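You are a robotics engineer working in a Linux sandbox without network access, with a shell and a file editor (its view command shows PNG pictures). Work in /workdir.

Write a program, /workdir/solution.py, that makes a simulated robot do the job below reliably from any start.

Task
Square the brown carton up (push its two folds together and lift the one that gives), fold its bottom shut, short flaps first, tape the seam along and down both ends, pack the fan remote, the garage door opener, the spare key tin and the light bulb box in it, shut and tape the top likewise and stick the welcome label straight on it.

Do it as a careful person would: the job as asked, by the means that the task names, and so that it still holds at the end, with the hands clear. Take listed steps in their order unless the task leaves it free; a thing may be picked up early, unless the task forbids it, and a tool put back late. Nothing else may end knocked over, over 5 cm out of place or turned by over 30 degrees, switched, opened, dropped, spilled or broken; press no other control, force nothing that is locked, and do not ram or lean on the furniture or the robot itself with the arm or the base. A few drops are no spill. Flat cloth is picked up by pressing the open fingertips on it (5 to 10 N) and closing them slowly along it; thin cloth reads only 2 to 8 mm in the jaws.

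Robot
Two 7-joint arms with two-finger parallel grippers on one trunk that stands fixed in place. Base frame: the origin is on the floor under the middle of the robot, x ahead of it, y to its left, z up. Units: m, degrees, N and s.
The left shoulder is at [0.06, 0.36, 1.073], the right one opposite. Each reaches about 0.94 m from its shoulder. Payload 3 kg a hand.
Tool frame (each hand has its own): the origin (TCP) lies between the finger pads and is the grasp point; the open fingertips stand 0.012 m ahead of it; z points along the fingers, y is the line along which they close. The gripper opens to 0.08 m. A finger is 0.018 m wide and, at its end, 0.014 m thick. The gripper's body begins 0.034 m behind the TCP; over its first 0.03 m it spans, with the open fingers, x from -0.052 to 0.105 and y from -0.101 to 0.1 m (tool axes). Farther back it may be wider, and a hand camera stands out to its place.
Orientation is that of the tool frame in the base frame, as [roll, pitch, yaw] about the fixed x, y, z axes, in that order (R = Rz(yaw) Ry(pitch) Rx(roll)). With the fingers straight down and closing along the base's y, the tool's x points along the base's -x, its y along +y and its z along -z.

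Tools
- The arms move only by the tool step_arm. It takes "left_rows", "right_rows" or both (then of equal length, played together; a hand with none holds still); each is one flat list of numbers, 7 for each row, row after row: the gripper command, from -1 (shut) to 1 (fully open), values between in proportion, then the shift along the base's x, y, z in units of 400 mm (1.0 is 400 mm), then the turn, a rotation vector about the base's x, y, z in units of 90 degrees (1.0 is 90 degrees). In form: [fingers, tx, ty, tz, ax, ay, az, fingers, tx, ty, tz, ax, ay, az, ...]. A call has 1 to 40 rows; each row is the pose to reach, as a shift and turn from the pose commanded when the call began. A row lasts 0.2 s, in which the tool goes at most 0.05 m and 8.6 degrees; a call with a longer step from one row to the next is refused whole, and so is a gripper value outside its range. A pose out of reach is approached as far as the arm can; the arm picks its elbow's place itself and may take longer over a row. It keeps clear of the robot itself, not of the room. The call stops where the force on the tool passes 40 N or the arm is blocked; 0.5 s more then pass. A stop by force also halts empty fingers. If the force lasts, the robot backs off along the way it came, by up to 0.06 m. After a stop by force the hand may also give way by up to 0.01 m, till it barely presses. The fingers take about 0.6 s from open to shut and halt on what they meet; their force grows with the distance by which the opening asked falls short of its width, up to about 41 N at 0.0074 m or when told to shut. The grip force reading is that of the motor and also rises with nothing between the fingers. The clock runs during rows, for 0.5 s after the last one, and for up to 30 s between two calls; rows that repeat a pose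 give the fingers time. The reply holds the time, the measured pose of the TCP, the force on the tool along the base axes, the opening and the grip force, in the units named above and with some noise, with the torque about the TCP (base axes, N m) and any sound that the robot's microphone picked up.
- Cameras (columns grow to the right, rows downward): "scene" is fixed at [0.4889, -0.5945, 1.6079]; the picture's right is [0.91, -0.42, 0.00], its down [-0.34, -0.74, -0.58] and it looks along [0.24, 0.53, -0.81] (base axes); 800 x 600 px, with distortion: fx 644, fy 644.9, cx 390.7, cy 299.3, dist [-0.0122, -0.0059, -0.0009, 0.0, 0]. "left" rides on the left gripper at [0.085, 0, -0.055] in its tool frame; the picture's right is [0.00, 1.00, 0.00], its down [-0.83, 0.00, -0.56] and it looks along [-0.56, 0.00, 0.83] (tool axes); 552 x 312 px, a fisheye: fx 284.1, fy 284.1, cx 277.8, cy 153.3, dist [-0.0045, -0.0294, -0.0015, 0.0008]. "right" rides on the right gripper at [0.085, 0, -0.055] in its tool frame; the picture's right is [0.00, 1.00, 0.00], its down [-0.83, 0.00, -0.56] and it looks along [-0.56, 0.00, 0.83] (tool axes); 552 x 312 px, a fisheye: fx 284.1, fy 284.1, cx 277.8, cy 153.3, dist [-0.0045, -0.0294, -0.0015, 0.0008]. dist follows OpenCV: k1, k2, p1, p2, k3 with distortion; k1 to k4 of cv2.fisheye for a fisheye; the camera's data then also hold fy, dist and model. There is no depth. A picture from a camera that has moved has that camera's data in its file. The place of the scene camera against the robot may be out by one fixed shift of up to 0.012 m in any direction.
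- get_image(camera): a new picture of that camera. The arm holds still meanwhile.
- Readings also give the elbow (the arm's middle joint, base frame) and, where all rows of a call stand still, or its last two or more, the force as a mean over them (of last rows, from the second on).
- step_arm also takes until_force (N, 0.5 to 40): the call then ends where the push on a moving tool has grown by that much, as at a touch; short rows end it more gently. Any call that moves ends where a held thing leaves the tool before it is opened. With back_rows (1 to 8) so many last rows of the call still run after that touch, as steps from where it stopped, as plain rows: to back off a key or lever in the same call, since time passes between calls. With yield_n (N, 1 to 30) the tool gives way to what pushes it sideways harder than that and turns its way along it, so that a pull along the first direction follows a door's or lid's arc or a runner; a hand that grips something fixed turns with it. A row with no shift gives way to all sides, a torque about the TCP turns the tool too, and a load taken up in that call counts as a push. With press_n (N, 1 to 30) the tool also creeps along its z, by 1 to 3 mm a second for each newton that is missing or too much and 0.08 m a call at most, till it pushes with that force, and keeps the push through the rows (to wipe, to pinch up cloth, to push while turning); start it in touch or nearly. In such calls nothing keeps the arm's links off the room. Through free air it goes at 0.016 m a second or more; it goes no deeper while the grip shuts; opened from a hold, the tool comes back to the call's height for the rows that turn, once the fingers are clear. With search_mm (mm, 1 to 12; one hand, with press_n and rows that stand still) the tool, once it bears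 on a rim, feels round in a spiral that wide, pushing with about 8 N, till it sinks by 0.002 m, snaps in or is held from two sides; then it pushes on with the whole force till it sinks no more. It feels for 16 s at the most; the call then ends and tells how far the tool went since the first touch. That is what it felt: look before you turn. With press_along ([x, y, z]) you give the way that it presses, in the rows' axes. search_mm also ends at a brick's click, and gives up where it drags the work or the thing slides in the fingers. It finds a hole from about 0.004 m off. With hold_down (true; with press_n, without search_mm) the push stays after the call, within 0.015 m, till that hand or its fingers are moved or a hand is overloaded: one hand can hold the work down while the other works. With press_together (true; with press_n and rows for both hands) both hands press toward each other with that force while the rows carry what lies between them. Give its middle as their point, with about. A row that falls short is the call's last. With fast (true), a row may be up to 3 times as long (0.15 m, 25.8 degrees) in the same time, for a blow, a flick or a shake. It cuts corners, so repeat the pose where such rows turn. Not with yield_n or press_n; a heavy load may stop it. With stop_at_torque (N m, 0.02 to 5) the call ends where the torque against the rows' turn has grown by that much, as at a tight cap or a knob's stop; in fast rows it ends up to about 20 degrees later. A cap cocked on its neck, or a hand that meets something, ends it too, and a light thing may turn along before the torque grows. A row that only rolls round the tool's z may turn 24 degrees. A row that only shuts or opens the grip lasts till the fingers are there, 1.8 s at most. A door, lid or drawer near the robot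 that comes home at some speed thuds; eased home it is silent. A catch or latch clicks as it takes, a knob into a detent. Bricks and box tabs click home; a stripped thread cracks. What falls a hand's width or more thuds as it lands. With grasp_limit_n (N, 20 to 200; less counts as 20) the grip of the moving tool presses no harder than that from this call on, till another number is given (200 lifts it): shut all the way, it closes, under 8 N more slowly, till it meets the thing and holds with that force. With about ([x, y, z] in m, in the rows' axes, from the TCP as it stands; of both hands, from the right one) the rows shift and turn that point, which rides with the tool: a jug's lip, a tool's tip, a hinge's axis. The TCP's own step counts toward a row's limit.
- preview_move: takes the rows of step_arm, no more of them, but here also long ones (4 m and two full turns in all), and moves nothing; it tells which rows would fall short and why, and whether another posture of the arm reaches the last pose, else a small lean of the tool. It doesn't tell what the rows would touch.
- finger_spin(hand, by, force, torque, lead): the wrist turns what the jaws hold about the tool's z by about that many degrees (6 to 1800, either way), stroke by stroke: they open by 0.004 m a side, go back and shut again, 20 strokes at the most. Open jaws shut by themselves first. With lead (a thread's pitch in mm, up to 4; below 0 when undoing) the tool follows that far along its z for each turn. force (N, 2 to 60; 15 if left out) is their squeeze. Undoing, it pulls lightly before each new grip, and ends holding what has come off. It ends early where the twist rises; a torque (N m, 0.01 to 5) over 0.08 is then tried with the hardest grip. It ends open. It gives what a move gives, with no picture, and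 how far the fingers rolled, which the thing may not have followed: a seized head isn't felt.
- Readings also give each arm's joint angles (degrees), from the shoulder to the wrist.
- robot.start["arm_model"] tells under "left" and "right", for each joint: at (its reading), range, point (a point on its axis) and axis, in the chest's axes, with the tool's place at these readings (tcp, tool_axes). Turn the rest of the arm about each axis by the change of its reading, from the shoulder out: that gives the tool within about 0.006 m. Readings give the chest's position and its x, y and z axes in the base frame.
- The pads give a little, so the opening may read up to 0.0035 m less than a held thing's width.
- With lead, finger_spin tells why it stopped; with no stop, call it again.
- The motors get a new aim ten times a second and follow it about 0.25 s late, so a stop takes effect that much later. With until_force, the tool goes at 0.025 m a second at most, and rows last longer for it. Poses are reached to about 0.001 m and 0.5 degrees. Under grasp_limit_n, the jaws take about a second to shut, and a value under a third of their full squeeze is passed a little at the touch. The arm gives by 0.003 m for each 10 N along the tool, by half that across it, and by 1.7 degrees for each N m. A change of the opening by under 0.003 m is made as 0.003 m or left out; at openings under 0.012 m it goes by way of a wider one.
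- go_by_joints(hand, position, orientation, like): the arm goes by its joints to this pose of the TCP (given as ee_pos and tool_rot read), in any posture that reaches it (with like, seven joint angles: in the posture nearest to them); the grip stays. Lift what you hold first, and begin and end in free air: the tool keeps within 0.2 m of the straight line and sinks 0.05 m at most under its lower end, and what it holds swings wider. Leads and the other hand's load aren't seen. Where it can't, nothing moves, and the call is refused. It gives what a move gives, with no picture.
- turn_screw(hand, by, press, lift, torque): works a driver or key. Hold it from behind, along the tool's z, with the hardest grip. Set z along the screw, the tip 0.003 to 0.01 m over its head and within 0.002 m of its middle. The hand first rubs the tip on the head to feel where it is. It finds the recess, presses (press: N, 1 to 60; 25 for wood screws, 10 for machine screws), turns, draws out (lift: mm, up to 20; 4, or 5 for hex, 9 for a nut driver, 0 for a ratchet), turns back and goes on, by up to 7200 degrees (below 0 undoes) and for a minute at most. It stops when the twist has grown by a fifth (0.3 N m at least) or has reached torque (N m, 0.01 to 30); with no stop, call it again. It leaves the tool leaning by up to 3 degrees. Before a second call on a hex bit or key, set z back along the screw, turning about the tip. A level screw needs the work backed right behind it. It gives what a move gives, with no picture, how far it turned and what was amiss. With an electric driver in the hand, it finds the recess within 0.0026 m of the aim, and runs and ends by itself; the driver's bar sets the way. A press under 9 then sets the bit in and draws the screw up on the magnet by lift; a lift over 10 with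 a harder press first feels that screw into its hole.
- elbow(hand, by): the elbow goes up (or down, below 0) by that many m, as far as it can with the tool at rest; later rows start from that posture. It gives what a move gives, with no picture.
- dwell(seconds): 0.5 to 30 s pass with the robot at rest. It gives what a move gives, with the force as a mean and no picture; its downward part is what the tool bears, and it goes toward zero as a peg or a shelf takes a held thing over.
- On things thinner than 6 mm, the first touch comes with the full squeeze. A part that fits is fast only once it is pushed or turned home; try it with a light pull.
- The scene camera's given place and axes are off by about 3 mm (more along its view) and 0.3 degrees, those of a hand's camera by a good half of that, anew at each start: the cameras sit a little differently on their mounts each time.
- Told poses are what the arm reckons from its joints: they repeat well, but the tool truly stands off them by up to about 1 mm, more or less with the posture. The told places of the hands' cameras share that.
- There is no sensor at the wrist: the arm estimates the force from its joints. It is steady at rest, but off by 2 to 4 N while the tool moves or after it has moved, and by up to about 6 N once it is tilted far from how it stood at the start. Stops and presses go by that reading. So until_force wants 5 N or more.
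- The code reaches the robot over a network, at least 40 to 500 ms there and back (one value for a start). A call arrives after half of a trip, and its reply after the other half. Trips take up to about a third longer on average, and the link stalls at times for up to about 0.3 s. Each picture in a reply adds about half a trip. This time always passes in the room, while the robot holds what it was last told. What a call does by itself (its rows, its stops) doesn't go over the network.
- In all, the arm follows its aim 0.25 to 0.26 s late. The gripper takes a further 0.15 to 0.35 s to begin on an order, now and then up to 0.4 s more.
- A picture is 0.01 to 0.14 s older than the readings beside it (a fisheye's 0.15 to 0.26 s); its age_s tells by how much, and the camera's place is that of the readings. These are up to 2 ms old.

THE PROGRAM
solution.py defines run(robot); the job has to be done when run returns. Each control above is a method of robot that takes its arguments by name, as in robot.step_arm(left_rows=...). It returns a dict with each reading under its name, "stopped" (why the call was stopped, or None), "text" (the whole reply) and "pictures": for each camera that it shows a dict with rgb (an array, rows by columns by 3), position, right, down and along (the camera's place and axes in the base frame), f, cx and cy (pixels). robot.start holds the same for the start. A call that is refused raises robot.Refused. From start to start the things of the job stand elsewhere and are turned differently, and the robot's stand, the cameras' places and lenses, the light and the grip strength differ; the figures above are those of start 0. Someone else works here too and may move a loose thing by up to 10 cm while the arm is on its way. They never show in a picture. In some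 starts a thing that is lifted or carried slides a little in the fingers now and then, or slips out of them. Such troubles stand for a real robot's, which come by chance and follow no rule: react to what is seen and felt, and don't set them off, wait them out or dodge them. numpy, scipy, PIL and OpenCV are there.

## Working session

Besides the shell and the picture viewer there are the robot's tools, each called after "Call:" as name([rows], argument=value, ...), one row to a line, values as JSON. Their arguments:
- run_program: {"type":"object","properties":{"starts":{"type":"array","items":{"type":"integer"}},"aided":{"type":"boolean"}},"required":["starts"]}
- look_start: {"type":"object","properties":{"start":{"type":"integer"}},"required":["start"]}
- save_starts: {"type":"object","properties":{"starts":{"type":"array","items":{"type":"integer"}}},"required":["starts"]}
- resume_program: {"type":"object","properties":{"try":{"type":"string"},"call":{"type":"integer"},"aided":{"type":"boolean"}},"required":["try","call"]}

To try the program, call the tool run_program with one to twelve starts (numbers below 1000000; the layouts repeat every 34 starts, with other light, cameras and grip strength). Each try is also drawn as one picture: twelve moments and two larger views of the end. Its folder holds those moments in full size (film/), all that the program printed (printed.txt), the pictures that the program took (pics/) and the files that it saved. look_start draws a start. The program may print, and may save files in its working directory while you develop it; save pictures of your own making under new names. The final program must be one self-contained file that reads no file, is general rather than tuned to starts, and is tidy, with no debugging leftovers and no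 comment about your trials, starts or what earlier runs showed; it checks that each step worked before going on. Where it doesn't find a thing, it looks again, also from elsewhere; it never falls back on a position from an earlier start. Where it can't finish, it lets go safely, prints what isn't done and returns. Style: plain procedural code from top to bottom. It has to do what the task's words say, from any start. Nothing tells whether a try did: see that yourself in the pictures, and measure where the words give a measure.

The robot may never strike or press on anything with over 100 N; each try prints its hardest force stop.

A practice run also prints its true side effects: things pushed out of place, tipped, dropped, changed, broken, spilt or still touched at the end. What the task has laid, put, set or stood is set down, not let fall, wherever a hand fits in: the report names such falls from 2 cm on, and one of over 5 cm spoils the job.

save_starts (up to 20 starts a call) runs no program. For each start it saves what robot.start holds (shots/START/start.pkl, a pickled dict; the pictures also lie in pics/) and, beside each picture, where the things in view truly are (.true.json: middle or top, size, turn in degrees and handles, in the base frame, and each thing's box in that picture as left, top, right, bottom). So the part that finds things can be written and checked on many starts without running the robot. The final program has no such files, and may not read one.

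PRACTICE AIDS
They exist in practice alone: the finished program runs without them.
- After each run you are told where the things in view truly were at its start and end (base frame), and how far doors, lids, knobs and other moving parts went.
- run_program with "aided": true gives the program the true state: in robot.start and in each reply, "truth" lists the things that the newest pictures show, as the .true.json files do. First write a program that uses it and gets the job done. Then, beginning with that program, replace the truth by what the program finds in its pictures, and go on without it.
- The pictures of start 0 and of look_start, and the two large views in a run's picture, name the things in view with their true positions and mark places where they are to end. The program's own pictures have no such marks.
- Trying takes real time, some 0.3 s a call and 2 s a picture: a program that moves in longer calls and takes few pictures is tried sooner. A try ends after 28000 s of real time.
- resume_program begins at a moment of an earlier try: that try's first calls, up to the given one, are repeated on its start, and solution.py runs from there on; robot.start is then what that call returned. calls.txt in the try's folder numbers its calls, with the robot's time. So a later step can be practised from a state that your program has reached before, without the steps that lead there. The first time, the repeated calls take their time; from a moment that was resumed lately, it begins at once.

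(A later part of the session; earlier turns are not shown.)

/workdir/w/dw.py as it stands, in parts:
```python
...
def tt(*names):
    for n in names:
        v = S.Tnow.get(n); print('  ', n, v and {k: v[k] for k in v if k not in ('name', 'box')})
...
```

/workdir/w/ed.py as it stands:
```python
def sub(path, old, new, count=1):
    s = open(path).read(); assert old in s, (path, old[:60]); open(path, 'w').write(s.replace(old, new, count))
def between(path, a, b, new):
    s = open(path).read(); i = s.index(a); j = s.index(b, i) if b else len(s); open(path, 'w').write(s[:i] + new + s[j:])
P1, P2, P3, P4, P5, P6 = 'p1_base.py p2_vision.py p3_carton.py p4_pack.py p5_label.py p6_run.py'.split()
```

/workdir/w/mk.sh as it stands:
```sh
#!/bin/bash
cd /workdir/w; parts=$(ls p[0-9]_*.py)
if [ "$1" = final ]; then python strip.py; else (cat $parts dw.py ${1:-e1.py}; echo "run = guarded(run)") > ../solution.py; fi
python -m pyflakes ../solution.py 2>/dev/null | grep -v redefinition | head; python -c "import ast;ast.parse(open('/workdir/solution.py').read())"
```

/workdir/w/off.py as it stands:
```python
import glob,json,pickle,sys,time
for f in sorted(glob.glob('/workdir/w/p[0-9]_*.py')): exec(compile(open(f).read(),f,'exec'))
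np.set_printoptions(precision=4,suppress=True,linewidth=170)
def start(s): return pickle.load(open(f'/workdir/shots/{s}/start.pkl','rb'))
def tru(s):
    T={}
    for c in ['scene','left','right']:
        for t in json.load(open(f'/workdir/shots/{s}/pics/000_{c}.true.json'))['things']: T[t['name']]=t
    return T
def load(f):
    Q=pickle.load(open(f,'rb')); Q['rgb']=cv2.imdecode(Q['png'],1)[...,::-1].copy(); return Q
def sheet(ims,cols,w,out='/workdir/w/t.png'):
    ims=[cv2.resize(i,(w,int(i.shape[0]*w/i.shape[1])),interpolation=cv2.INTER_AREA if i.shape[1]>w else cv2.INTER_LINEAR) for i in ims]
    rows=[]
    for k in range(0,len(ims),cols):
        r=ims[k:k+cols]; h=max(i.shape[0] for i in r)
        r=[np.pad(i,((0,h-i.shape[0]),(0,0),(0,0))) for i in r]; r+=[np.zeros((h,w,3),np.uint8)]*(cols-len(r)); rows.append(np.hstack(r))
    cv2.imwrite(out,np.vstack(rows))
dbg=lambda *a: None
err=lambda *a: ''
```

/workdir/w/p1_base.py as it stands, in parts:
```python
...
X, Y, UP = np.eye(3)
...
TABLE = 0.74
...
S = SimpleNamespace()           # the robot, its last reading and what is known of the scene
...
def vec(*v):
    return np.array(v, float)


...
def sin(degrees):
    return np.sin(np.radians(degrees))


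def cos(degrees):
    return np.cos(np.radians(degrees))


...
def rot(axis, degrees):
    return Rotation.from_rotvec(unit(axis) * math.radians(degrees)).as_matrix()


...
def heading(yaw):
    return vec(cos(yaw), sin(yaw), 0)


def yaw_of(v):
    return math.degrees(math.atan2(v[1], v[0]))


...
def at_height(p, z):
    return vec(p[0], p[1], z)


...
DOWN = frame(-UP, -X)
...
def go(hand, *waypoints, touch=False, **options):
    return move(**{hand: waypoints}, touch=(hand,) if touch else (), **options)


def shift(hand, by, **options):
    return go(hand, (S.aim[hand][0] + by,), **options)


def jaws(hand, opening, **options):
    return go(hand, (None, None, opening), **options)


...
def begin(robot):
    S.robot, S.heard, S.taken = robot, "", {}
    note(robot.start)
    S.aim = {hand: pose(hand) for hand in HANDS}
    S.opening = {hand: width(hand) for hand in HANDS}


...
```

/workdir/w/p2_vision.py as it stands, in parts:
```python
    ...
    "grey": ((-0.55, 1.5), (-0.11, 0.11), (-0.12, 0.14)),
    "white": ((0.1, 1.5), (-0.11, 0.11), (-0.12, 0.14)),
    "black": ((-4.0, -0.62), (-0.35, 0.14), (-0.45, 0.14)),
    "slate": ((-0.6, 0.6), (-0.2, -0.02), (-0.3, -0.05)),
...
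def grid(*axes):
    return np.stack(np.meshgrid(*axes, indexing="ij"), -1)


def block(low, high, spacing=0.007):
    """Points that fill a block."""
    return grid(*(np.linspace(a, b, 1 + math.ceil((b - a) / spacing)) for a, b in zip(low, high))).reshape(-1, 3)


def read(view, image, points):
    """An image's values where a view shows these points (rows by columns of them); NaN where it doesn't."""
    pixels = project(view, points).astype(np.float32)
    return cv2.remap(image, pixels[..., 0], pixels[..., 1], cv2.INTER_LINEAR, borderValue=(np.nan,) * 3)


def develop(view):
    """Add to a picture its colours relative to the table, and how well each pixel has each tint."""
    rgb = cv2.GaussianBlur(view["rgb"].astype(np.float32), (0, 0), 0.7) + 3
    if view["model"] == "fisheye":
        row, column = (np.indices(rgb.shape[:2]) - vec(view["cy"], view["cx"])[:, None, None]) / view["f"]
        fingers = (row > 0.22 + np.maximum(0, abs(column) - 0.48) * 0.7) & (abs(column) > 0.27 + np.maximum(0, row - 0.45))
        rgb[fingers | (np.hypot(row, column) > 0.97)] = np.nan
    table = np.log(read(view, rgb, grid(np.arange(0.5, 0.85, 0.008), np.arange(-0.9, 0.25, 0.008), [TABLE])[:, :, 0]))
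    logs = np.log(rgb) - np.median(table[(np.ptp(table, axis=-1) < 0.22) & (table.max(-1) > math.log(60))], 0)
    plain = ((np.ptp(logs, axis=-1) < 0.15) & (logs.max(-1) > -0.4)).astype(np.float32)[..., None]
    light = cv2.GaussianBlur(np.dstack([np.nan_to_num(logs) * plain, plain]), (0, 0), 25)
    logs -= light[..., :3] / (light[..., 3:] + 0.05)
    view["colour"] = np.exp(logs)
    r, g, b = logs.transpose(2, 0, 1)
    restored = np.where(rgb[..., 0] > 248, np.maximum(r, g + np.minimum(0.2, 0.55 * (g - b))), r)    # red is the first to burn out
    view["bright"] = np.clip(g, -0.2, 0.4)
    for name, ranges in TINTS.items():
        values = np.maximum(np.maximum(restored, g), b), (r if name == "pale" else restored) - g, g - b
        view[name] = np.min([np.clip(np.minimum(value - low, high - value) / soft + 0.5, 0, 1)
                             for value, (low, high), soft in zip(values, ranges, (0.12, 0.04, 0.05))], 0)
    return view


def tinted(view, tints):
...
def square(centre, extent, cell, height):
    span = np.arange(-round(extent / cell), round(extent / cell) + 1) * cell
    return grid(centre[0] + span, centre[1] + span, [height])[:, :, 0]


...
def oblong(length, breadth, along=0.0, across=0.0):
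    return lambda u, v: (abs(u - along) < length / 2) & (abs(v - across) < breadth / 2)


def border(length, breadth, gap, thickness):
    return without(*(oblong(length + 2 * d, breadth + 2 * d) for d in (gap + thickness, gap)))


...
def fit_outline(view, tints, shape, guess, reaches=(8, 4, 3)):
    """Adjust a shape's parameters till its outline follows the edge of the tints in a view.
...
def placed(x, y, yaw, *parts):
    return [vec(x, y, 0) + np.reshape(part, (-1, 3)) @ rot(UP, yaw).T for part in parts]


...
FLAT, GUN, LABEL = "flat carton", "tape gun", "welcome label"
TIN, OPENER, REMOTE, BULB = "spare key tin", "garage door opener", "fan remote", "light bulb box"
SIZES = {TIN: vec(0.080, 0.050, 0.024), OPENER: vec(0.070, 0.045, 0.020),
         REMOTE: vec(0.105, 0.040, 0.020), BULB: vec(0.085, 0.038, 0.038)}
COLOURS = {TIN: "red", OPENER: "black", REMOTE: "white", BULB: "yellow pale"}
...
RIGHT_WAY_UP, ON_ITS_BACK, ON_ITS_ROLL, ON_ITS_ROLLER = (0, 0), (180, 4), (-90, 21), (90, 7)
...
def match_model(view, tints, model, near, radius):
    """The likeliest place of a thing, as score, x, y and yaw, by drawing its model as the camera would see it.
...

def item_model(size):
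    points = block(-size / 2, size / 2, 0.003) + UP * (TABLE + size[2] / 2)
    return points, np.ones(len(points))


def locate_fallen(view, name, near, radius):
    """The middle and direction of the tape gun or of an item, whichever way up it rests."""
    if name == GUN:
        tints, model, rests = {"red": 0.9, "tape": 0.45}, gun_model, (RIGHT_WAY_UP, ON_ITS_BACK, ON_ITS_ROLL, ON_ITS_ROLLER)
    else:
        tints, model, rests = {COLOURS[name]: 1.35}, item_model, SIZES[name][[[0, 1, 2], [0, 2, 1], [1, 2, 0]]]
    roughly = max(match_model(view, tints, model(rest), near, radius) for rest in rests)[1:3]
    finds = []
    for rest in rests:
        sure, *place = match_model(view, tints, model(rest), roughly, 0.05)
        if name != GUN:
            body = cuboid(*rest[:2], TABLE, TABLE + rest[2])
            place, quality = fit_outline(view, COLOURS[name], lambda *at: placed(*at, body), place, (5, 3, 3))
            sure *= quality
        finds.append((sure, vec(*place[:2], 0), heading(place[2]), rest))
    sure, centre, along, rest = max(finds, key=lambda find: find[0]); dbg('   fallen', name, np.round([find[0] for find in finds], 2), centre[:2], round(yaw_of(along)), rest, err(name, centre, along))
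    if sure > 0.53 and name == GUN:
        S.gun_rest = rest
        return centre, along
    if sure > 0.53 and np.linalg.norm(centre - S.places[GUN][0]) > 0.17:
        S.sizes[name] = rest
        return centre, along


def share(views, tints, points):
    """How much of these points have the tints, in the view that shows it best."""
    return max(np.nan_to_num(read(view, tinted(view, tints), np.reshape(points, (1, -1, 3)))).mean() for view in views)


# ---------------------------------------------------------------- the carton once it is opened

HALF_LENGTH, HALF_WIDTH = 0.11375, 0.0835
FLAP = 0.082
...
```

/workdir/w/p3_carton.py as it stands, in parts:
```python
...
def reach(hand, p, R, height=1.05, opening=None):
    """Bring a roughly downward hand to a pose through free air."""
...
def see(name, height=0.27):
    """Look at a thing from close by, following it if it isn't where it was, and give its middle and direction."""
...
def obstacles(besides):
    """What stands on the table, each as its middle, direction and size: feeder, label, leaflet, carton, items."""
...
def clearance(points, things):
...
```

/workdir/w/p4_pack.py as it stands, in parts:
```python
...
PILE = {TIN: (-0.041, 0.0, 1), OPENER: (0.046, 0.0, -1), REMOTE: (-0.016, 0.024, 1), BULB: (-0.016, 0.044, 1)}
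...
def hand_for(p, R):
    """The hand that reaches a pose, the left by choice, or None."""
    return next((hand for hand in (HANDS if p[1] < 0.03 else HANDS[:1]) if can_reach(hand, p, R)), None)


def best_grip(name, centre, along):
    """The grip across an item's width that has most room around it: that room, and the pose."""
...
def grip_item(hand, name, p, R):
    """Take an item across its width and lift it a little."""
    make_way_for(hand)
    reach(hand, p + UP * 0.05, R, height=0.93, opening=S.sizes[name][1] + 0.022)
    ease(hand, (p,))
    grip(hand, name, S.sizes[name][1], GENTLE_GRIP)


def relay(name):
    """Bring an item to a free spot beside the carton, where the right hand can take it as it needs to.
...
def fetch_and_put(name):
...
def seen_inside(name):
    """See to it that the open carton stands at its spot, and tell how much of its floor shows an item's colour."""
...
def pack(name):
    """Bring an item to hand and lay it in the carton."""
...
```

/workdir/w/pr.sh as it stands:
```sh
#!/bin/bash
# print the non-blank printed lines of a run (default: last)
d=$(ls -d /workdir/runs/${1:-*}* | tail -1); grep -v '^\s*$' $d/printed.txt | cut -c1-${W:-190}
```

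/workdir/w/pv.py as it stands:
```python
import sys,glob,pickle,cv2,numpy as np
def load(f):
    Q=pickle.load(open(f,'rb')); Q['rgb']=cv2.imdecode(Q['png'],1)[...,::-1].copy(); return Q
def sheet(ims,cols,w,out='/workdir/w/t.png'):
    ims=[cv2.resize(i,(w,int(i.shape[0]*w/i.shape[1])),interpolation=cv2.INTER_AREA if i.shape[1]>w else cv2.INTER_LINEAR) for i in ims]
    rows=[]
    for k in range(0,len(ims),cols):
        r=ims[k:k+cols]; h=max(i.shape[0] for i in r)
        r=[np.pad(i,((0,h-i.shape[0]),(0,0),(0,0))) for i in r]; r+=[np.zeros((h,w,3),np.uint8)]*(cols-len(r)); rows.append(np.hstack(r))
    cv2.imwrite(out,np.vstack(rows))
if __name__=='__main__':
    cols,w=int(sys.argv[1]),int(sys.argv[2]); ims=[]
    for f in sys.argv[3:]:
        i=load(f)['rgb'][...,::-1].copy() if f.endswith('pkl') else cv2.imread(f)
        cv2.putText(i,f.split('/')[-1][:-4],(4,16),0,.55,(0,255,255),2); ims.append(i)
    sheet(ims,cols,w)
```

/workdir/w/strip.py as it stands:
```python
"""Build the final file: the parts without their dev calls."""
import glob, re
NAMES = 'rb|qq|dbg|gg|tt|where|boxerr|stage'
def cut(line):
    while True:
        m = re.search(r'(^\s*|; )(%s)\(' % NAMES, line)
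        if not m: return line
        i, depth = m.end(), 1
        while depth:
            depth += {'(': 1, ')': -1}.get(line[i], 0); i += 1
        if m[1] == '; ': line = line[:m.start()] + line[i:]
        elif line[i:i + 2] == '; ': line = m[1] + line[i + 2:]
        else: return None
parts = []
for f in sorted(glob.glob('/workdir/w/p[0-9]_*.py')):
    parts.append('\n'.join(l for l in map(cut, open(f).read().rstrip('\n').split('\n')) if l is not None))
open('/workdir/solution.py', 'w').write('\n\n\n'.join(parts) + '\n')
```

```bash
cd /workdir/w; W=165 ./pr.sh 097 | grep -E "=====|fallen|locate|FAILED|STOP|SHORT|INSIDE|^set|^grip|HEARD" | grep -v "sure -\|sure 0.[0-3]" | head -64; ./pr.sh 097 | grep -B2 "fallen fan" | grep pic | head -12 | tr '\n' ' '
```

```text
===== spare key tin
   locate spare key tin sure 1.05 [0.6061 0.0204] -168.1 err [ 0.1 -0.6] -0.1 z0.752 tilt 0
   locate spare key tin sure 1.03 [0.5801 0.0307] -168.2 err [ 0.1 -0.3] -0.2 z0.752 tilt 0
grip t768 |l [0.567, 0.029, 0.759] F[-1.5, -0.3, -1.3] w0.0497
   locate spare key tin sure 1.02 [ 0.6095 -0.1961] -144.6 err [-0.5 -0.1] 0.4 z0.752 tilt 0
   locate spare key tin sure 1.05 [ 0.6104 -0.1957] -144.5 err [0.4 0.3] 0.5 z0.752 tilt 0
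grip t818 |r [0.62, -0.189, 0.759] F[-2.0, 1.5, 0.7] w0.0497
set t826 |r [0.582, -0.19, 0.759] F[-1.4, -0.7, 1.4] w0.0716
   locate spare key tin sure 1.03 [ 0.5705 -0.1901] -0.6 err [ 0.5 -1.1] 0.4 z0.752 tilt 0
grip t838 |r [0.546, -0.19, 0.766] F[-3.1, 0.0, 1.5] w0.0497
set t856 |r [0.6, -0.417, 0.781] F[-0.9, 1.1, 1.4] w0.0657
INSIDE 0.000 0.058
===== garage door opener
   locate garage door opener sure 0.96 [0.4938 0.1048] -173.1 err [-0.2 -0.2] -0.1 z0.750 tilt 0
grip t886 |l [0.493, 0.105, 0.757] F[0.3, -0.5, -0.4] w0.0446
   HEARD t891 heard: thud
   STOP stopped in row 12 (left hand): the held thing left the tool; the commanded pose is now the measured one
   STOP stopped in row 16 (left hand): the arm was blocked (hand on something outside); the commanded pose is now the measured one
   locate garage door opener sure 0.97 [ 0.5652 -0.0666] -178.2 err [ 0.2 -0.6] -0.2 z0.750 tilt 0
   locate garage door opener sure 0.94 [ 0.5653 -0.0663] -178.1 err [ 0.3 -0.3] -0.1 z0.750 tilt 0
grip t932 |l [0.565, -0.066, 0.757] F[-0.9, -1.3, -0.1] w0.0446
set t939 |l [0.6, -0.19, 0.757] F[-0.4, -1.0, 0.4] w0.0666
   locate garage door opener sure 0.91 [ 0.6005 -0.1903] -0.5 err [ 0.5 -0.3] 0.5 z0.750 tilt 0
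grip t959 |r [0.57, -0.191, 0.762] F[-3.2, 1.1, 1.3] w0.0
FAILED Failed("the garage door opener isn't in the fingers") ['fetch_and_put:1529', 'put_in_carton:1515', 'grip_item:1469', 'grip:668', 'need:29']
INSIDE 0.001 0.001
   locate garage door opener sure 0.94 [ 0.6285 -0.0985] -179.1 err [ 0.5 -0.5] -0.1 z0.750 tilt 0
   locate garage door opener sure 0.94 [ 0.6284 -0.0984] -179.0 err [ 0.4 -0.4] 0.0 z0.750 tilt 0
grip t1003 |l [0.628, -0.098, 0.757] F[-0.6, 0.6, 0.3] w0.0446
   STOP stopped in row 4 (left hand): the held thing left the tool; the commanded pose is now the measured one
FAILED Failed('the garage door opener has slipped out of the fingers') ['fetch_and_put:1530', 'relay:1497', 'go:172', 'move:1692', 'move:163']
INSIDE 0.001 0.001
   locate garage door opener sure 0.95 [ 0.627  -0.1124] -20.9 err [ 0.  -0.4] 0.1 z0.750 tilt 0
   locate garage door opener sure 0.95 [ 0.6271 -0.1122] -20.8 err [ 0.1 -0.2] 0.2 z0.750 tilt 0
grip t1054 |l [0.628, -0.112, 0.757] F[-0.3, -0.4, -0.7] w0.0446
set t1067 |l [0.601, -0.189, 0.757] F[-1.0, -0.3, 0.3] w0.0666
   locate garage door opener sure 0.95 [ 0.6027 -0.1898] -179.4 err [0.7 0.2] 0.6 z0.750 tilt 0
grip t1085 |r [0.572, -0.19, 0.761] F[-3.4, 0.8, 2.2] w0.0446
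set t1103 |r [0.596, -0.386, 0.781] F[-2.0, 1.1, 1.6] w0.0607
INSIDE 0.001 0.089
===== fan remote
   locate fan remote sure 1.07 [0.6021 0.1211] -82.0 err [ 0.1 -0.9] 0.0 z0.750 tilt 0
grip t1134 |l [0.602, 0.121, 0.757] F[-0.5, -0.1, 0.7] w0.0398
   STOP stopped in row 16 (left hand): the arm was blocked (hand on something outside); the commanded pose is now the measured one
   fallen fan remote [0.11 0.07 0.  ] [ 0.5962 -0.3103] -172 [0.105 0.04  0.02 ] err [  3.2 -15.3] 1.0 z0.750 tilt 180
   fallen fan remote [0.21 0.21 0.  ] [ 0.5975 -0.3013] -172 [0.105 0.04  0.02 ] err [ 4.5 -6.3] 0.7 z0.750 tilt 180
   fallen fan remote [0.06 0.12 0.  ] [ 0.598  -0.2728] -173 [0.105 0.02  0.04 ] err [ 5.  22.2] -0.2 z0.750 tilt 180
   fallen fan remote [0.47 0.49 0.33] [0.7978 0.0305] -92 [0.105 0.02  0.04 ] err [204.8 325.5] 81.4 z0.750 tilt 180
   fallen fan remote [0. 0. 0.] [ 0.936 -0.28 ] -162 [0.105 0.04  0.02 ] err [343.  15.] 11.0 z0.750 tilt 180
   fallen fan remote [0.16 0.27 0.  ] [ 1.0185 -0.0493] 179 [0.105 0.02  0.04 ] err [425.5 245.7] -8.4 z0.750 tilt 180
   fallen fan remote [0.44 0.4  0.45] [0.791  0.0433] -92 [0.04  0.02  0.105] err [198.  338.3] 81.2 z0.750 tilt 180
   fallen fan remote [0.27 0.5  0.23] [ 0.5985 -0.2874] -172 [0.105 0.02  0.04 ] err [5.5 7.6] 0.6 z0.750 tilt 180
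   fallen fan remote [0.16 0.25 0.12] [ 0.9704 -0.4427] 179 [0.105 0.02  0.04 ] err [ 377.4 -147.7] -8.2 z0.750 tilt 180
   locate fan remote sure 0.44 [0.9153 0.0709] -91.5 err [322.3 365.9] 81.5 z0.750 tilt 180
   fallen fan remote [0.46 0.42 0.09] [0.8378 0.0694] -91 [0.105 0.04  0.02 ] err [244.8 364.4] 81.9 z0.750 tilt 180
   fallen fan remote [0. 0. 0.] [ 0.964 -0.236] -150 [0.105 0.04  0.02 ] err [371.  59.] 23.0 z0.750 tilt 180
   fallen fan remote [0.48 0.43 0.35] [0.8088 0.0526] -91 [0.105 0.04  0.02 ] err [215.8 347.6] 81.7 z0.750 tilt 180
   fallen fan remote [0.17 0.23 0.28] [ 0.9232 -0.0652] -104 [0.04  0.02  0.105] err [330.2 229.8] 69.2 z0.750 tilt 180
   fallen fan remote [0.19 0.16 0.  ] [0.8184 0.141 ] -90 [0.105 0.04  0.02 ] err [225.4 436. ] 82.6 z0.750 tilt 180
   fallen fan remote [0. 0. 0.] [ 0.972 -0.452] -162 [0.105 0.04  0.02 ] err [ 379. -157.] 11.0 z0.750 tilt 180
   fallen fan remote [0.48 0.33 0.11] [ 0.8021 -0.0167] -92 [0.105 0.04  0.02 ] err [209.1 278.3] 81.3 z0.750 tilt 180
   fallen fan remote [0.37 0.28 0.18] [ 0.9586 -0.2844] -7 [0.105 0.04  0.02 ] err [365.6  10.6] -14.2 z0.750 tilt 180
   fallen fan remote [0.46 0.36 0.34] [ 0.9683 -0.1395] -43 [0.105 0.04  0.02 ] err [375.3 155.5] -49.7 z0.750 tilt 180
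   locate fan remote sure 0.40 [0.8693 0.05  ] -91.5 err [276.3 345. ] 81.5 z0.750 tilt 180
  pic 37 left   pic 38 left   pic 39 left   pic 40 left   pic 41 right   pic 42 left   pic 43 left   pic 44 right   pic 45 right   pic 46 left   pic 47 right   pic 48 left 
```

```bash
cd /workdir/w; python pv.py 2 552 ../runs/097_start191/v0{37_left,38_left,39_left,41_right}.pkl
```

```text
(no output)
```

View /workdir/w/t.png

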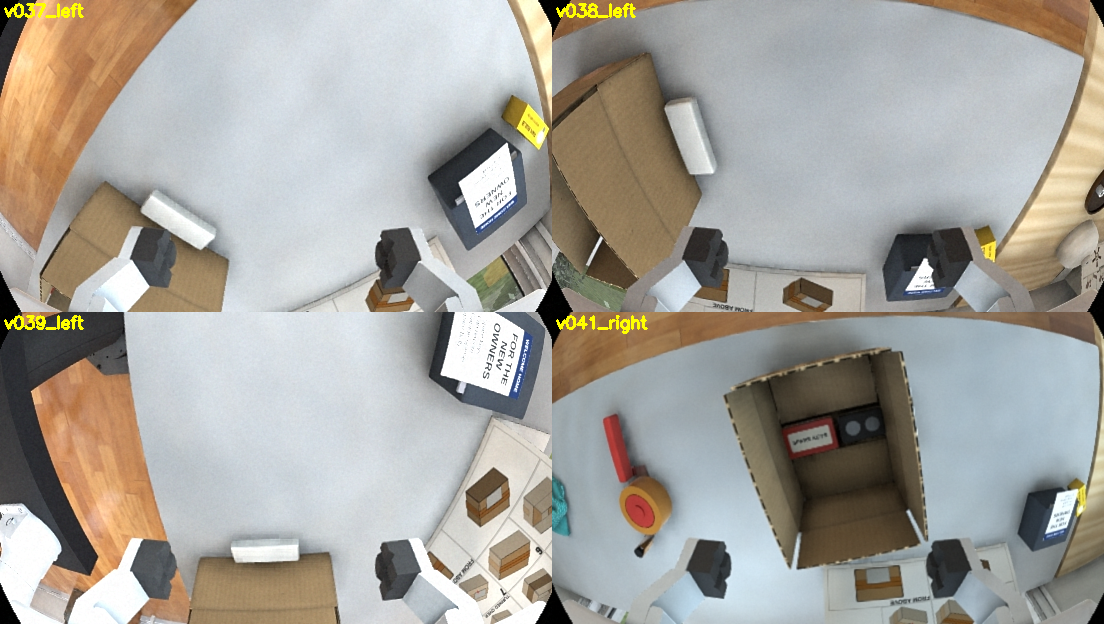

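```bash
cd /workdir/w; cat > s14.py <<'E'
exec(open('/workdir/w/off.py').read())
ims=[]
fs=[f'/workdir/runs/097_start191/v0{k}.pkl' for k in ('37_left','38_left','39_left','40_left')]+sorted(glob.glob('/workdir/runs/090_*/v001_left.pkl')+glob.glob('/workdir/runs/088_*/v001_left.pkl'))
for f in fs:
    Q=load(f); t=Q['truth'].get(REMOTE)
    if not t: continue
    V=develop(Q); G=square(t['centre'],.09,.001,.76)
    rgb=np.nan_to_num(read(V,V['rgb'].astype(np.float32),G)); w=np.nan_to_num(read(V,V['white'],G)); b=np.nan_to_num(read(V,V['bright'],G))
    u=(G-t['centre'])@heading(t['yaw']); v=(G-t['centre'])@heading(t['yaw']+90)
    ins=oblong(.1,.034)(u,v); out=border(.105,.04,.012,.015)(u,v)
    print(f[14:27],'top %.2f out %.2f'%(np.percentile(b[ins],65),np.median(b[out])),rgb[ins].max(0),np.median(rgb[out],0))
    ims.append(np.hstack([rgb[...,::-1],np.dstack([w*255]*3)]).astype(np.uint8))
sheet(ims,4,300)
E
python s14.py
```

```text
097_start191/ top 0.00 out -0.13 [255. 255. 255.] [137.7881 128.8008 127.644 ]
097_start191/ top 0.15 out -0.20 [249.7441 254.1621 253.0879] [125.1631 112.6772 110.1562]
097_start191/ top 0.18 out -0.20 [255. 255. 255.] [141.9395 124.5576 114.8691]
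097_start191/ top 0.20 out -0.20 [255. 255. 255.] [127.0312 115.6411 114.6816]
088_start126/ top 0.26 out -0.03 [255. 255. 253.] [183.     182.5918 181.7207]
088_start50/v top 0.27 out -0.04 [246.8262 247.5391 249.7852] [168.749  172.4502 177.6543]
088_start57/v top 0.27 out -0.04 [255. 255. 255.] [176.0215 180.9609 183.1055]
088_start64/v top 0.24 out -0.01 [255. 255. 255.] [187.6719 193.7168 197.    ]
088_start66/v top 0.33 out -0.06 [212.0234 213.9062 209.9062] [132.6562 134.125  131.6689]
088_start71/v top 0.05 out 0.02 [245.     247.3438 252.4639] [230.0312 236.8525 241.2471]
088_start85/v top 0.32 out -0.07 [249.     246.     236.7148] [157.6245 156.6245 152.0938]
088_start96/v top 0.06 out 0.02 [255. 255. 255.] [231.9062 241.8433 249.9155]
090_start137/ top 0.25 out -0.02 [248.8447 248.3789 253.8125] [176.9355 180.8667 186.6396]
090_start141/ top 0.32 out -0.06 [222.0732 234.8008 240.1875] [136.6875 145.9922 152.3633]
090_start142/ top 0.36 out -0.10 [228.293  221.1055 216.    ] [133.3789 125.7188 126.2588]
090_start144/ top 0.26 out -0.07 [255. 255. 255.] [170.5034 176.0142 179.4824]
090_start145/ top 0.32 out -0.04 [246.8164 255.     255.    ] [155.6875 166.1875 174.8477]
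090_start146/ top 0.30 out -0.06 [239.7412 239.835  253.7412] [150.3125 151.9922 162.2549]
090_start147/ top 0.18 out -0.00 [255. 255. 255.] [207.6875 207.9121 210.082 ]
090_start148/ top 0.31 out -0.01 [240.5762 230.9375 222.9375] [158.4854 153.8389 149.9502]
090_start149/ top 0.31 out -0.03 [226.3066 212.9277 206.3066] [143.0332 135.9453 130.9941]
090_start96/v top 0.31 out -0.05 [246.876  249.9062 253.    ] [159.3647 163.7686 168.    ]
```

View /workdir/w/t.png

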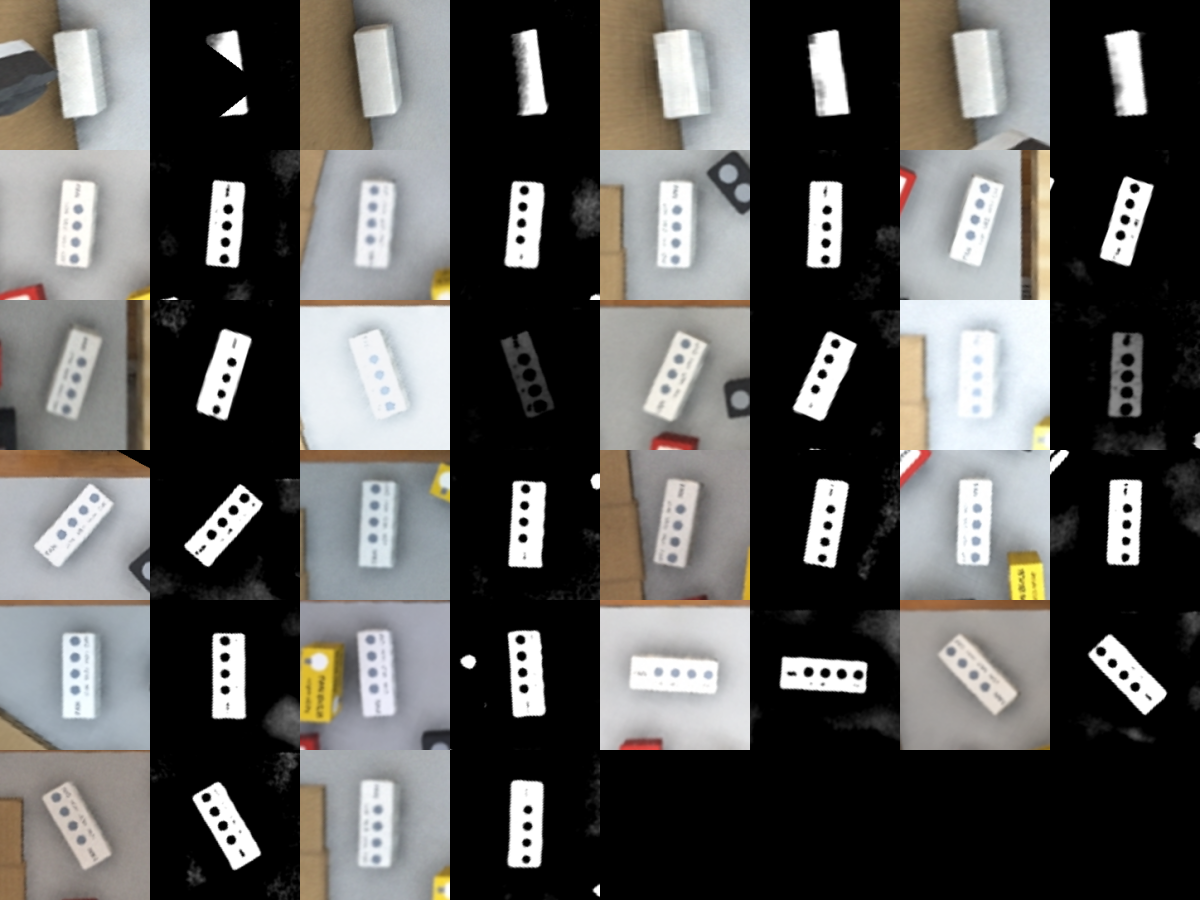

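```bash
cd /workdir/w; python - <<'E'
from ed import *
sub(P2, '''    "white": ((0.1, 1.5), (-0.11, 0.11), (-0.12, 0.14)),
''', '')
sub(P2, '''    logs = np.log(rgb) - np.median(table[(np.ptp(table, axis=-1) < 0.22) & (table.max(-1) > math.log(60))], 0)
''', '''    table = np.median(table[(np.ptp(table, axis=-1) < 0.22) & (table.max(-1) > math.log(60))], 0)
    logs = np.log(rgb) - table
''')
sub(P2, '''zip(values, ranges, (0.12, 0.04, 0.05))], 0)
    return view''', '''zip(values, ranges, (0.12, 0.04, 0.05))], 0)
    headroom = np.clip(math.log(258) - table[1], 0.05, 0.2)
    view["white"] = np.minimum(view["grey"], np.clip(1.6 * g / headroom - 0.3, 0, 1))
    return view''')
between(P2, 'def item_model', 'def share(', '''def locate_fallen(view, name, near, radius):
    """The middle and direction of the tape gun or of an item, whichever way up it rests."""
    def bounds(size):
        """Of the remote, only the upper face stands out from the table."""
        return size * (-0.5, -0.5, name == REMOTE) + UP * TABLE, size * (0.5, 0.5, 1) + UP * TABLE

    def item_model(size):
        points = block(*bounds(size), 0.003)
        return points, np.ones(len(points))

    if name == GUN:
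        tints, model, rests = {"red": 0.9, "tape": 0.45}, gun_model, (RIGHT_WAY_UP, ON_ITS_BACK, ON_ITS_ROLL, ON_ITS_ROLLER)
    else:
        tints, model, rests = {COLOURS[name]: 1.7}, item_model, SIZES[name][np.array([[0, 1, 2], [0, 2, 1], [1, 2, 0]])]
    roughly = max(match_model(view, tints, model(rest), near, radius) for rest in rests)[1:3]
    finds = []
    for rest in rests:
        sure, *place = match_model(view, tints, model(rest), roughly, 0.05)
        if name != GUN:
            place, quality = fit_outline(view, COLOURS[name], lambda *at: placed(*at, grid(*zip(*bounds(rest)))), place, (5, 3, 3))
            sure *= quality
        finds.append((sure, vec(*place[:2], 0), heading(place[2]), rest))
    sure, centre, along, rest = max(finds, key=lambda find: find[0]); dbg('   fallen', name, np.round([find[0] for find in finds], 2), centre[:2], round(yaw_of(along)), rest, err(name, centre, along))
    if sure > 0.53 and name == GUN:
        S.gun_rest = rest
        return centre, along
    if sure > 0.65 and np.linalg.norm(centre - S.places[GUN][0]) > 0.17:
        S.sizes[name] = rest
        return centre, along


''')
E
cat > e1.py <<'E'
def drop(name, roll):
    for _ in range(6):
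        see(name)
        v = S.Tnow[name]
        if v['tilt'] > 30: return True
        room, p, R = best_grip(name, *S.places[name])
        if room > .007 and hand_for(p, R) == 'left': break
        relay(name)
    grip_item('left', name, p, R); S.taken = {}
    reach('left', vec(.6, -.1, .93), DOWN, .93)
    go('left', (vec(.6, -.1, .75 + .101 * sin(roll) - .034 * cos(roll)), rot(X, -roll) @ DOWN), may_stop=True)
    jaws('left', .08); shift('left', -S.aim['left'][1][:, 2] * .06, may_stop=True)
    go('left', (vec(.6, -.05, 1.0), DOWN), may_stop=True)
    S.places[name] = vec(.6, -.1, 0), X
def run(robot):
    begin(robot); load('090_start144/state4.pkl')
    for name in PILE:
        print('=====', name)
        for roll in (62, 75, 52, 90):
            if drop(name, roll): break
        fetch_and_put(name); seen_inside(name); tt(name); del S.places[name]
E
./mk.sh; grep "===== 4" ../runs/090_start144/printed.txt
cat > s15.py <<'E'
exec(open('/workdir/w/off.py').read())
from multiprocessing import Pool
S.sizes={}; S.places={GUN:(vec(.66,-.8,0),X)}
def job(a):
    f,name=a; Q=load(f); t=Q['truth'].get(name); out=[]
    global dbg
    dbg=lambda *a: out.append(a)
    V=develop(Q); eye=Q['position']; near=at_height(eye+Q['along']*(.76-eye[2])/Q['along'][2],0)
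    if t and np.linalg.norm(near-at_height(t['centre'],0))<.3 and NEAR: near=at_height(t['centre'],0)
    locate_fallen(V,name,near,.14 if NEAR else .26); o=out[0]
    return f[14:],name[-6:],o[2],o[5],o[3].round(2),t and (np.round((o[3]-t['centre'][:2])*1e3,1),t['tilt'],t['centre'][2])
NEAR=int(sys.argv[1])
with Pool(3) as p:
    for r in p.map(job,[(f,n) for n in SIZES if sys.argv[2] in n or sys.argv[2]=='all' for f in sys.argv[3:]]): print(*r)
E
python s15.py 0 remote ../runs/097_start191/v0{38,39,40,41,42,43,44,45,46,47,48,49,50,51,52,53}_*.pkl
```

```text
===== 4 packing the spare key tin t467 call 203
art191/v038_left.pkl remote [0.34 0.4  0.43] [0.04  0.02  0.105] [ 0.55 -0.24] (array([-44.7,  56.4]), 180, 0.75)
art191/v039_left.pkl remote [0.   0.   0.84] [0.04  0.02  0.105] [ 0.58 -0.18] (array([-15.4, 114.5]), 180, 0.75)
art191/v040_left.pkl remote [0.67 0.55 0.39] [0.105 0.04  0.02 ] [0.83 0.02] (array([233.2, 314.5]), 180, 0.75)
art191/v041_right.pkl remote [0. 0. 0.] [0.105 0.04  0.02 ] [ 0.88 -0.3 ] (array([284.8,  -0.4]), 180, 0.75)
art191/v042_left.pkl remote [0.67 0.56 0.49] [0.105 0.04  0.02 ] [0.81 0.05] (array([218.6, 348.9]), 180, 0.75)
art191/v043_left.pkl remote [0.88 0.74 0.71] [0.105 0.04  0.02 ] [ 0.59 -0.29] (array([-1.4,  0.4]), 180, 0.75)
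art191/v044_right.pkl remote [0.25 0.64 0.72] [0.04  0.02  0.105] [ 0.54 -0.28] (array([-51.3,  10.1]), 180, 0.75)
art191/v045_right.pkl remote [0.37 0.54 0.62] [0.04  0.02  0.105] [ 0.91 -0.48] (array([ 316.7, -188.7]), 180, 0.75)
art191/v046_left.pkl remote [0.63 0.58 0.  ] [0.105 0.04  0.02 ] [0.83 0.06] (array([233.4, 352. ]), 180, 0.75)
art191/v047_right.pkl remote [0. 0. 0.] [0.105 0.04  0.02 ] [ 0.84 -0.22] (array([245.9,  78.6]), 180, 0.75)
art191/v048_left.pkl remote [0.59 0.57 0.36] [0.105 0.04  0.02 ] [0.83 0.04] (array([236.4, 331.5]), 180, 0.75)
art191/v049_left.pkl remote [0.   0.38 0.7 ] [0.04  0.02  0.105] [0.72 0.02] (array([123., 316.]), 180, 0.75)
art191/v050_right.pkl remote [0. 0. 0.] [0.105 0.04  0.02 ] [0.68 0.04] (array([ 85.4, 336.8]), 180, 0.75)
art191/v051_right.pkl remote [0. 0. 0.] [0.105 0.04  0.02 ] [ 0.92 -0.48] (array([ 329. , -180.9]), 180, 0.75)
art191/v052_left.pkl remote [0.55 0.75 0.6 ] [0.105 0.02  0.04 ] [0.81 0.06] (array([217.3, 350.7]), 180, 0.75)
art191/v053_right.pkl remote [0.25 0.35 0.32] [0.105 0.02  0.04 ] [ 0.58 -0.28] (array([-11.9,  10.5]), 180, 0.75)
```

```bash
cd /workdir/w; python - <<'E'
from ed import *
sub(P2, '''        tints, model, rests = {COLOURS[name]: 1.7}, item_model, SIZES[name][np.array([[0, 1, 2], [0, 2, 1], [1, 2, 0]])]
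''', '''        tints, model = {COLOURS[name]: 1.7}, item_model
        rests = [size for size in SIZES[name][np.array([[0, 1, 2], [0, 2, 1], [1, 2, 0]])] if size[2] < 2.5 * size[1]]
''')
sub(P2, '''    if sure > 0.65 and np.linalg.norm(centre - S.places[GUN][0]) > 0.17:
''', '''    sight = np.linspace(view["position"], at_height(centre, 0.76), 80)
    if sure > 0.65 and clearance(sight, [*obstacles(name)[:3], (*S.places[GUN], vec(0.31, 0.13, 0.06))]) > 0.003:
''')
E
./mk.sh
```

```text
(no output)
```

Call:
resume_program(try="090_start144", call=203, aided=true)

```text
start 144: the program ran to its end; ended at 1057 s after 259 calls; force stops 0; side effects: none; picture: runs/098_start144/film.png
truly, at the start (base frame, m): brown carton middle [0.619, -0.122, 0.742], turned -75.0 degrees; fan remote middle [0.628, 0.153, 0.75], turned -2.0 degrees; brown carton inside top [0.576, -0.134, 0.823], turned -75.0 degrees; garage door opener middle [0.51, 0.198, 0.75], turned 69.0 degrees; spare key tin middle [0.556, 0.056, 0.752], turned -43.0 degrees; light bulb box middle [0.713, 0.216, 0.759], turned -176.0 degrees; welcome label middle [0.759, 0.098, 0.815], turned -85.0 degrees; brown carton left bottom flap middle [0.527, -0.116, 0.748], turned to 0.0 degrees (shut 90.0, open 0.0); brown carton front bottom flap middle [0.531, -0.146, 0.742], turned to 0.0 degrees (shut 90.0, open 0.0); brown carton left wall middle [0.611, -0.093, 0.748], turned to 2.0 degrees (shut 90.0, open 0.0); label feeder middle [0.785, 0.1, 0.777], turned -85.0 degrees; brown carton back bottom flap middle [0.573, -0.301, 0.751], turned to 0.0 degrees (shut 90.0, open 0.0); brown carton back wall middle [0.661, -0.277, 0.751], turned to 178.0 degrees (shut 90.0, open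 0.0); brown carton left top flap middle [0.696, -0.07, 0.748], turned to 0.0 degrees (shut 90.0, open 0.0); brown carton right bottom flap middle [0.585, -0.329, 0.745], turned to -0.0 degrees (shut 90.0, open 0.0); brown carton front top flap middle [0.707, -0.098, 0.742], turned to 0.0 degrees (shut 90.0, open 0.0)
truly, at the end (base frame, m): brown carton middle [0.61, -0.48, 0.792], turned -171.0 degrees; fan remote middle [0.601, -0.413, 0.778], turned 99.0 degrees; garage door opener middle [0.592, -0.356, 0.754], turned 99.0 degrees; spare key tin middle [0.606, -0.438, 0.756], turned -81.0 degrees; light bulb box middle [0.601, -0.413, 0.807], turned 99.0 degrees; welcome label middle [0.759, 0.098, 0.815], turned -85.0 degrees; brown carton front top flap middle [0.61, -0.481, 0.884], turned to -1.5 degrees (shut 90.0, open 0.0); brown carton back top flap middle [0.586, -0.317, 0.884], turned to -1.5 degrees (shut 90.0, open 0.0); brown carton left top flap middle [0.709, -0.381, 0.88], turned to 0.0 degrees (shut 90.0, open 0.0); brown carton right top flap middle [0.489, -0.416, 0.88], turned to 1.0 degrees (shut 90.0, open 0.0); brown carton back wall middle [0.587, -0.318, 0.792], turned to 89.2 degrees (shut 90.0, open 0.0); brown carton left wall middle [0.709, -0.381, 0.792], turned to 90.8 degrees (shut 90.0, open 0.0); brown carton right wall middle [0.488, -0.416, 0.792], turned to 90.8 degrees (shut 90.0, open 0.0); brown carton left bottom flap middle [0.669, -0.387, 0.746], turned to 89.9 degrees (shut 90.0, open 0.0); brown carton front bottom flap middle [0.604, -0.439, 0.742], turned to 90.2 degrees (shut 90.0, open 0.0); brown carton back bottom flap middle [0.593, -0.358, 0.742], turned to 90.1 degrees (shut 90.0, open 0.0)
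truly, parts that move: brown carton left bottom flap turns from 90 (shut) to 0 (open) degrees: 0 at the start, 0 to 150.8 on the way, 89.9 at the end; brown carton front bottom flap turns from 90 (shut) to 0 (open) degrees: 0 at the start, -0.2 to 90.4 on the way, 90.2 at the end; brown carton left wall turns from 90 (shut) to 0 (open) degrees: 2 at the start, 2 to 134.7 on the way, 90.8 at the end; brown carton back bottom flap turns from 90 (shut) to 0 (open) degrees: 0 at the start, -0.1 to 90.4 on the way, 90.1 at the end; brown carton back wall turns from 90 (shut) to 0 (open) degrees: 178 at the start, 45.3 to 178 on the way, 89.2 at the end; brown carton left top flap turns from 90 (shut) to 0 (open) degrees: 0 at the start, 0 to 0 on the way, 0 at the end; brown carton right bottom flap turns from 90 (shut) to 0 (open) degrees: -0 at the start, -0 to 150.2 on the way, 89.9 at the end; brown carton front top flap turns from 90 (shut) to 0 (open) degrees: 0 at the start, -2.7 to 1.1 on the way, -1.5 at the end
33 left
  pic 34 right
   carton [0.92]
BOX [ 0.5982 -0.3975] yaw 9.2 skew 0.8 err [-0.2  1.8] 0.2 true skew 0.8  btf=-1.5 bw=89.2 ftf=-1.5 rtf=1
  pic 35 right
   light bulb box {'centre': [0.601, -0.413, 0.807], 'size': [0.085, 0.038, 0.038], 'yaw': 99.0, 'tilt': 0, 'foot_top_z': [0.788, 0.826]}
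```

```bash
cd /workdir/w; W=165 ./pr.sh 098 | grep -E "=====|fallen|locate|FAILED|STOP|SHORT|INSIDE|^set|HEARD" | grep -v "sure -\|sure 0.[0-3]" | sed -E 's/garage door |spare key |light bulb |fan //; s/F\[[^]]*\]//' | head -64
```

```text
===== tin
   locate tin sure 1.02 [0.5576 0.0553] -43.1 err [ 1.6 -0.7] -0.1 z0.752 tilt 0
   fallen tin [0.22 0.65] [ 0.5962 -0.1276] -4 [0.08  0.024 0.05 ] err [1.2 0.4] 0.0 z0.765 tilt 86
   fallen tin [0.14 0.27] [ 0.5961 -0.133 ] -14 [0.08  0.024 0.05 ] err [ 1.1 -5. ] -10.4 z0.765 tilt 86
   fallen tin [0.1  0.69] [ 0.5974 -0.126 ] 177 [0.08  0.024 0.05 ] err [2.4 2. ] 0.9 z0.765 tilt 86
set t511 |l [0.57, -0.163, 0.784]  w0.0458
   locate tin sure 0.99 [ 0.5679 -0.1611] 0.0 err [-0.1 -1.1] 0.0 z0.752 tilt 0
set t545 |r [0.602, -0.416, 0.78]  w0.0658
===== opener
   locate opener sure 0.96 [0.5101 0.1982] -111.2 err [0.1 0.2] -0.2 z0.750 tilt 0
   locate opener sure 0.96 [ 0.5969 -0.1161] -36.7 err [ 1.9 -0.1] 0.3 z0.750 tilt 0
   locate opener sure 0.98 [ 0.6042 -0.1351] 178.9 err [ 1.2 -0.1] -0.1 z0.750 tilt 0
   locate opener sure 0.95 [ 0.5997 -0.1156] -179.4 err [ 1.7 -1.6] -0.4 z0.750 tilt 0
   locate opener sure 0.96 [ 0.6062 -0.0564] -35.1 err [0.2 1.6] -0.1 z0.750 tilt 0
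set t691 |l [0.57, -0.189, 0.755]  w0.0666
   locate opener sure 0.93 [ 0.5695 -0.19  ] -179.6 err [1.5 0. ] 0.4 z0.750 tilt 0
set t724 |r [0.596, -0.384, 0.782]  w0.0606
===== remote
   locate remote sure 1.15 [0.628  0.1536] -2.2 err [0.  0.6] -0.2 z0.750 tilt 0
   locate remote sure 1.15 [ 0.5957 -0.1082] 0.1 err [-0.3  2.8] 0.1 z0.750 tilt 0
   locate remote sure 0.47 [ 0.566  -0.0948] 10.5 err [-24.    4.2] -0.5 z0.760 tilt 90
   fallen remote [0.13 0.8 ] [ 0.5889 -0.0963] -170 [0.105 0.02  0.04 ] err [-1.1  2.7] -0.8 z0.760 tilt 90
   locate remote sure 0.46 [ 0.5684 -0.098 ] 10.0 err [-21.6   1. ] -1.0 z0.760 tilt 90
   fallen remote [0.15 0.82] [ 0.591  -0.0994] -170 [0.105 0.02  0.04 ] err [ 1.  -0.4] -1.0 z0.760 tilt 90
set t810 |l [0.569, -0.169, 0.774]  w0.0418
   fallen remote [0.97 0.23] [ 0.5693 -0.1672] -179 [0.105 0.04  0.02 ] err [-0.7 -1.2] -0.2 z0.750 tilt 180
set t843 |r [0.601, -0.413, 0.792]  w0.0556
===== box
   locate box sure 1.02 [0.7134 0.2169] -176.6 err [0.4 0.9] -0.6 z0.759 tilt 0
   locate box sure 1.01 [0.6859 0.2263] -176.6 err [-0.1  1.3] -0.6 z0.759 tilt 0
   locate box sure 1.01 [ 0.6083 -0.1331] -169.3 err [-1.7  2.9] -0.3 z0.759 tilt 0
   locate box sure 1.03 [ 0.5919 -0.121 ] -1.4 err [-1.1  3. ] -0.4 z0.759 tilt 0
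   locate box sure 1.03 [ 0.5985 -0.1136] -0.5 err [1.5 0.4] -0.5 z0.759 tilt 0
   locate box sure 1.03 [ 0.5994 -0.1284] -0.0 err [0.4 2.6] -0.0 z0.759 tilt 0
set t1011 |l [0.569, -0.189, 0.771]  w0.06
   locate box sure 1.02 [ 0.5684 -0.1908] -179.3 err [0.4 0.2] -0.3 z0.759 tilt 0
set t1042 |r [0.601, -0.413, 0.82]  w0.054
```

```bash
cd /workdir/w; cat > s16.py <<'E'
exec(open('/workdir/w/off.py').read())
from multiprocessing import Pool
def job(a):
    f,name=a; Q=load(f); t=Q['truth'].get(name); out=[]
    vars(S).update(pickle.load(open(ST,'rb'))); S.sizes=dict(SIZES)
    global dbg
    dbg=lambda *a: out.append(a)
    V=develop(Q); eye=Q['position']; near=at_height(eye+Q['along']*(.76-eye[2])/Q['along'][2],0)
    locate_fallen(V,name,near,.26); o=out[0]
    sight = np.linspace(V["position"], at_height(o[3], 0.76), 80)
    free=clearance(sight, [*obstacles(name)[:4], (*S.places[GUN], vec(0.31, 0.13, 0.06))]) > 0.003
    return f[-14:],name[-6:],o[2],o[3].round(2),free,t and (np.round((o[3]-t['centre'][:2])*1e3),t['tilt'],t['centre'][2])
ST=sys.argv[1]
with Pool(3) as p:
    for r in p.map(job,[(f,n) for n in SIZES for f in sys.argv[2:]]):
        if r[4] and max(r[2])>.3: print(*r)
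E
python s16.py ../runs/094_start191/state4.pkl ../runs/097_start191/v0{38..58}_*.pkl
```

```text
/v039_left.pkl opener [0.31 0.2 ] [0.39 0.03] True (array([-202.,  392.]), 0, 0.754)
/v038_left.pkl remote [0.34 0.4 ] [ 0.57 -0.28] True (array([-23.,  18.]), 180, 0.75)
/v039_left.pkl remote [0.91 0.75] [ 0.59 -0.29] True (array([-2.,  2.]), 180, 0.75)
/v043_left.pkl remote [0.88 0.74] [ 0.59 -0.29] True (array([-1.,  0.]), 180, 0.75)
v044_right.pkl remote [0.25 0.64] [ 0.59 -0.29] True (array([-0.,  7.]), 180, 0.75)
v053_right.pkl remote [0.25 0.35] [ 0.58 -0.28] True (array([-12.,  10.]), 180, 0.75)
v056_right.pkl remote [0.78 0.63] [ 0.59 -0.3 ] True (array([ 2., -1.]), 180, 0.75)
/v040_left.pkl lb box [0.76 0.76 0.24] [0.8  0.18] True (array([ 0., -2.]), 0, 0.759)
/v042_left.pkl lb box [0.95 0.95 0.34] [0.8  0.18] True (array([-1., -1.]), 0, 0.759)
/v043_left.pkl lb box [1.01 1.01 0.74] [0.8  0.18] True (array([-1.,  0.]), 0, 0.759)
/v046_left.pkl lb box [0.96 0.96 0.63] [0.8  0.18] True (array([ 0., -0.]), 0, 0.759)
/v048_left.pkl lb box [1.03 1.03 0.93] [0.8  0.18] True (array([ 0., -1.]), 0, 0.759)
/v049_left.pkl lb box [0.74 0.74 0.51] [0.79 0.18] True (array([-6.,  2.]), 0, 0.759)
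/v052_left.pkl lb box [0.98 0.98 0.18] [0.8  0.18] True (array([-0., -0.]), 0, 0.759)
/v054_left.pkl lb box [0.98 0.98 0.22] [0.8  0.18] True (array([-1., -1.]), 0, 0.759)
```

```bash
cd /workdir/w; python - <<'E'
from ed import *
sub(P2, '''    if sure > 0.53 and name == GUN:
        S.gun_rest = rest
        return centre, along
    sight = np.linspace(view["position"], at_height(centre, 0.76), 80)
    if sure > 0.65 and clearance(sight, [*obstacles(name)[:3], (*S.places[GUN], vec(0.31, 0.13, 0.06))]) > 0.003:
        S.sizes[name] = rest
        return centre, along
''', '''    if sure < 0.53:
        return None
    if name == GUN:
        S.gun_rest = rest
    else:
        look_alikes = *obstacles(name)[:4], (*S.places[GUN], vec(0.31, 0.13, 0.06))
        if clearance(np.linspace(view["position"], at_height(centre, 0.76), 80), look_alikes) < 0.003:
            return None
        S.sizes[name] = rest
    return centre, along
''')
E
cat > e1.py <<'E'
def run(robot):
    begin(robot); load('094_start191/state4.pkl'); del S.places[TIN], S.places[OPENER]
    S.places[REMOTE] = vec(.6, -.2, 0), X
    pack(REMOTE)
E
./mk.sh; awk '$2>1140 && $2<1165' ../runs/097_start191/calls.txt | tr '\n' ';'
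```

```text
443 1143.8 s step_arm;444 1145.3 s step_arm;445 1147.1 s dwell;446 1151.1 s step_arm;447 1154.4 s step_arm;448 1155.9 s go_by_joints;449 1156.3 s get_image;450 1156.9 s get_image;451 1160.7 s step_arm;452 1161.1 s get_image;453 1164.7 s step_arm;
```

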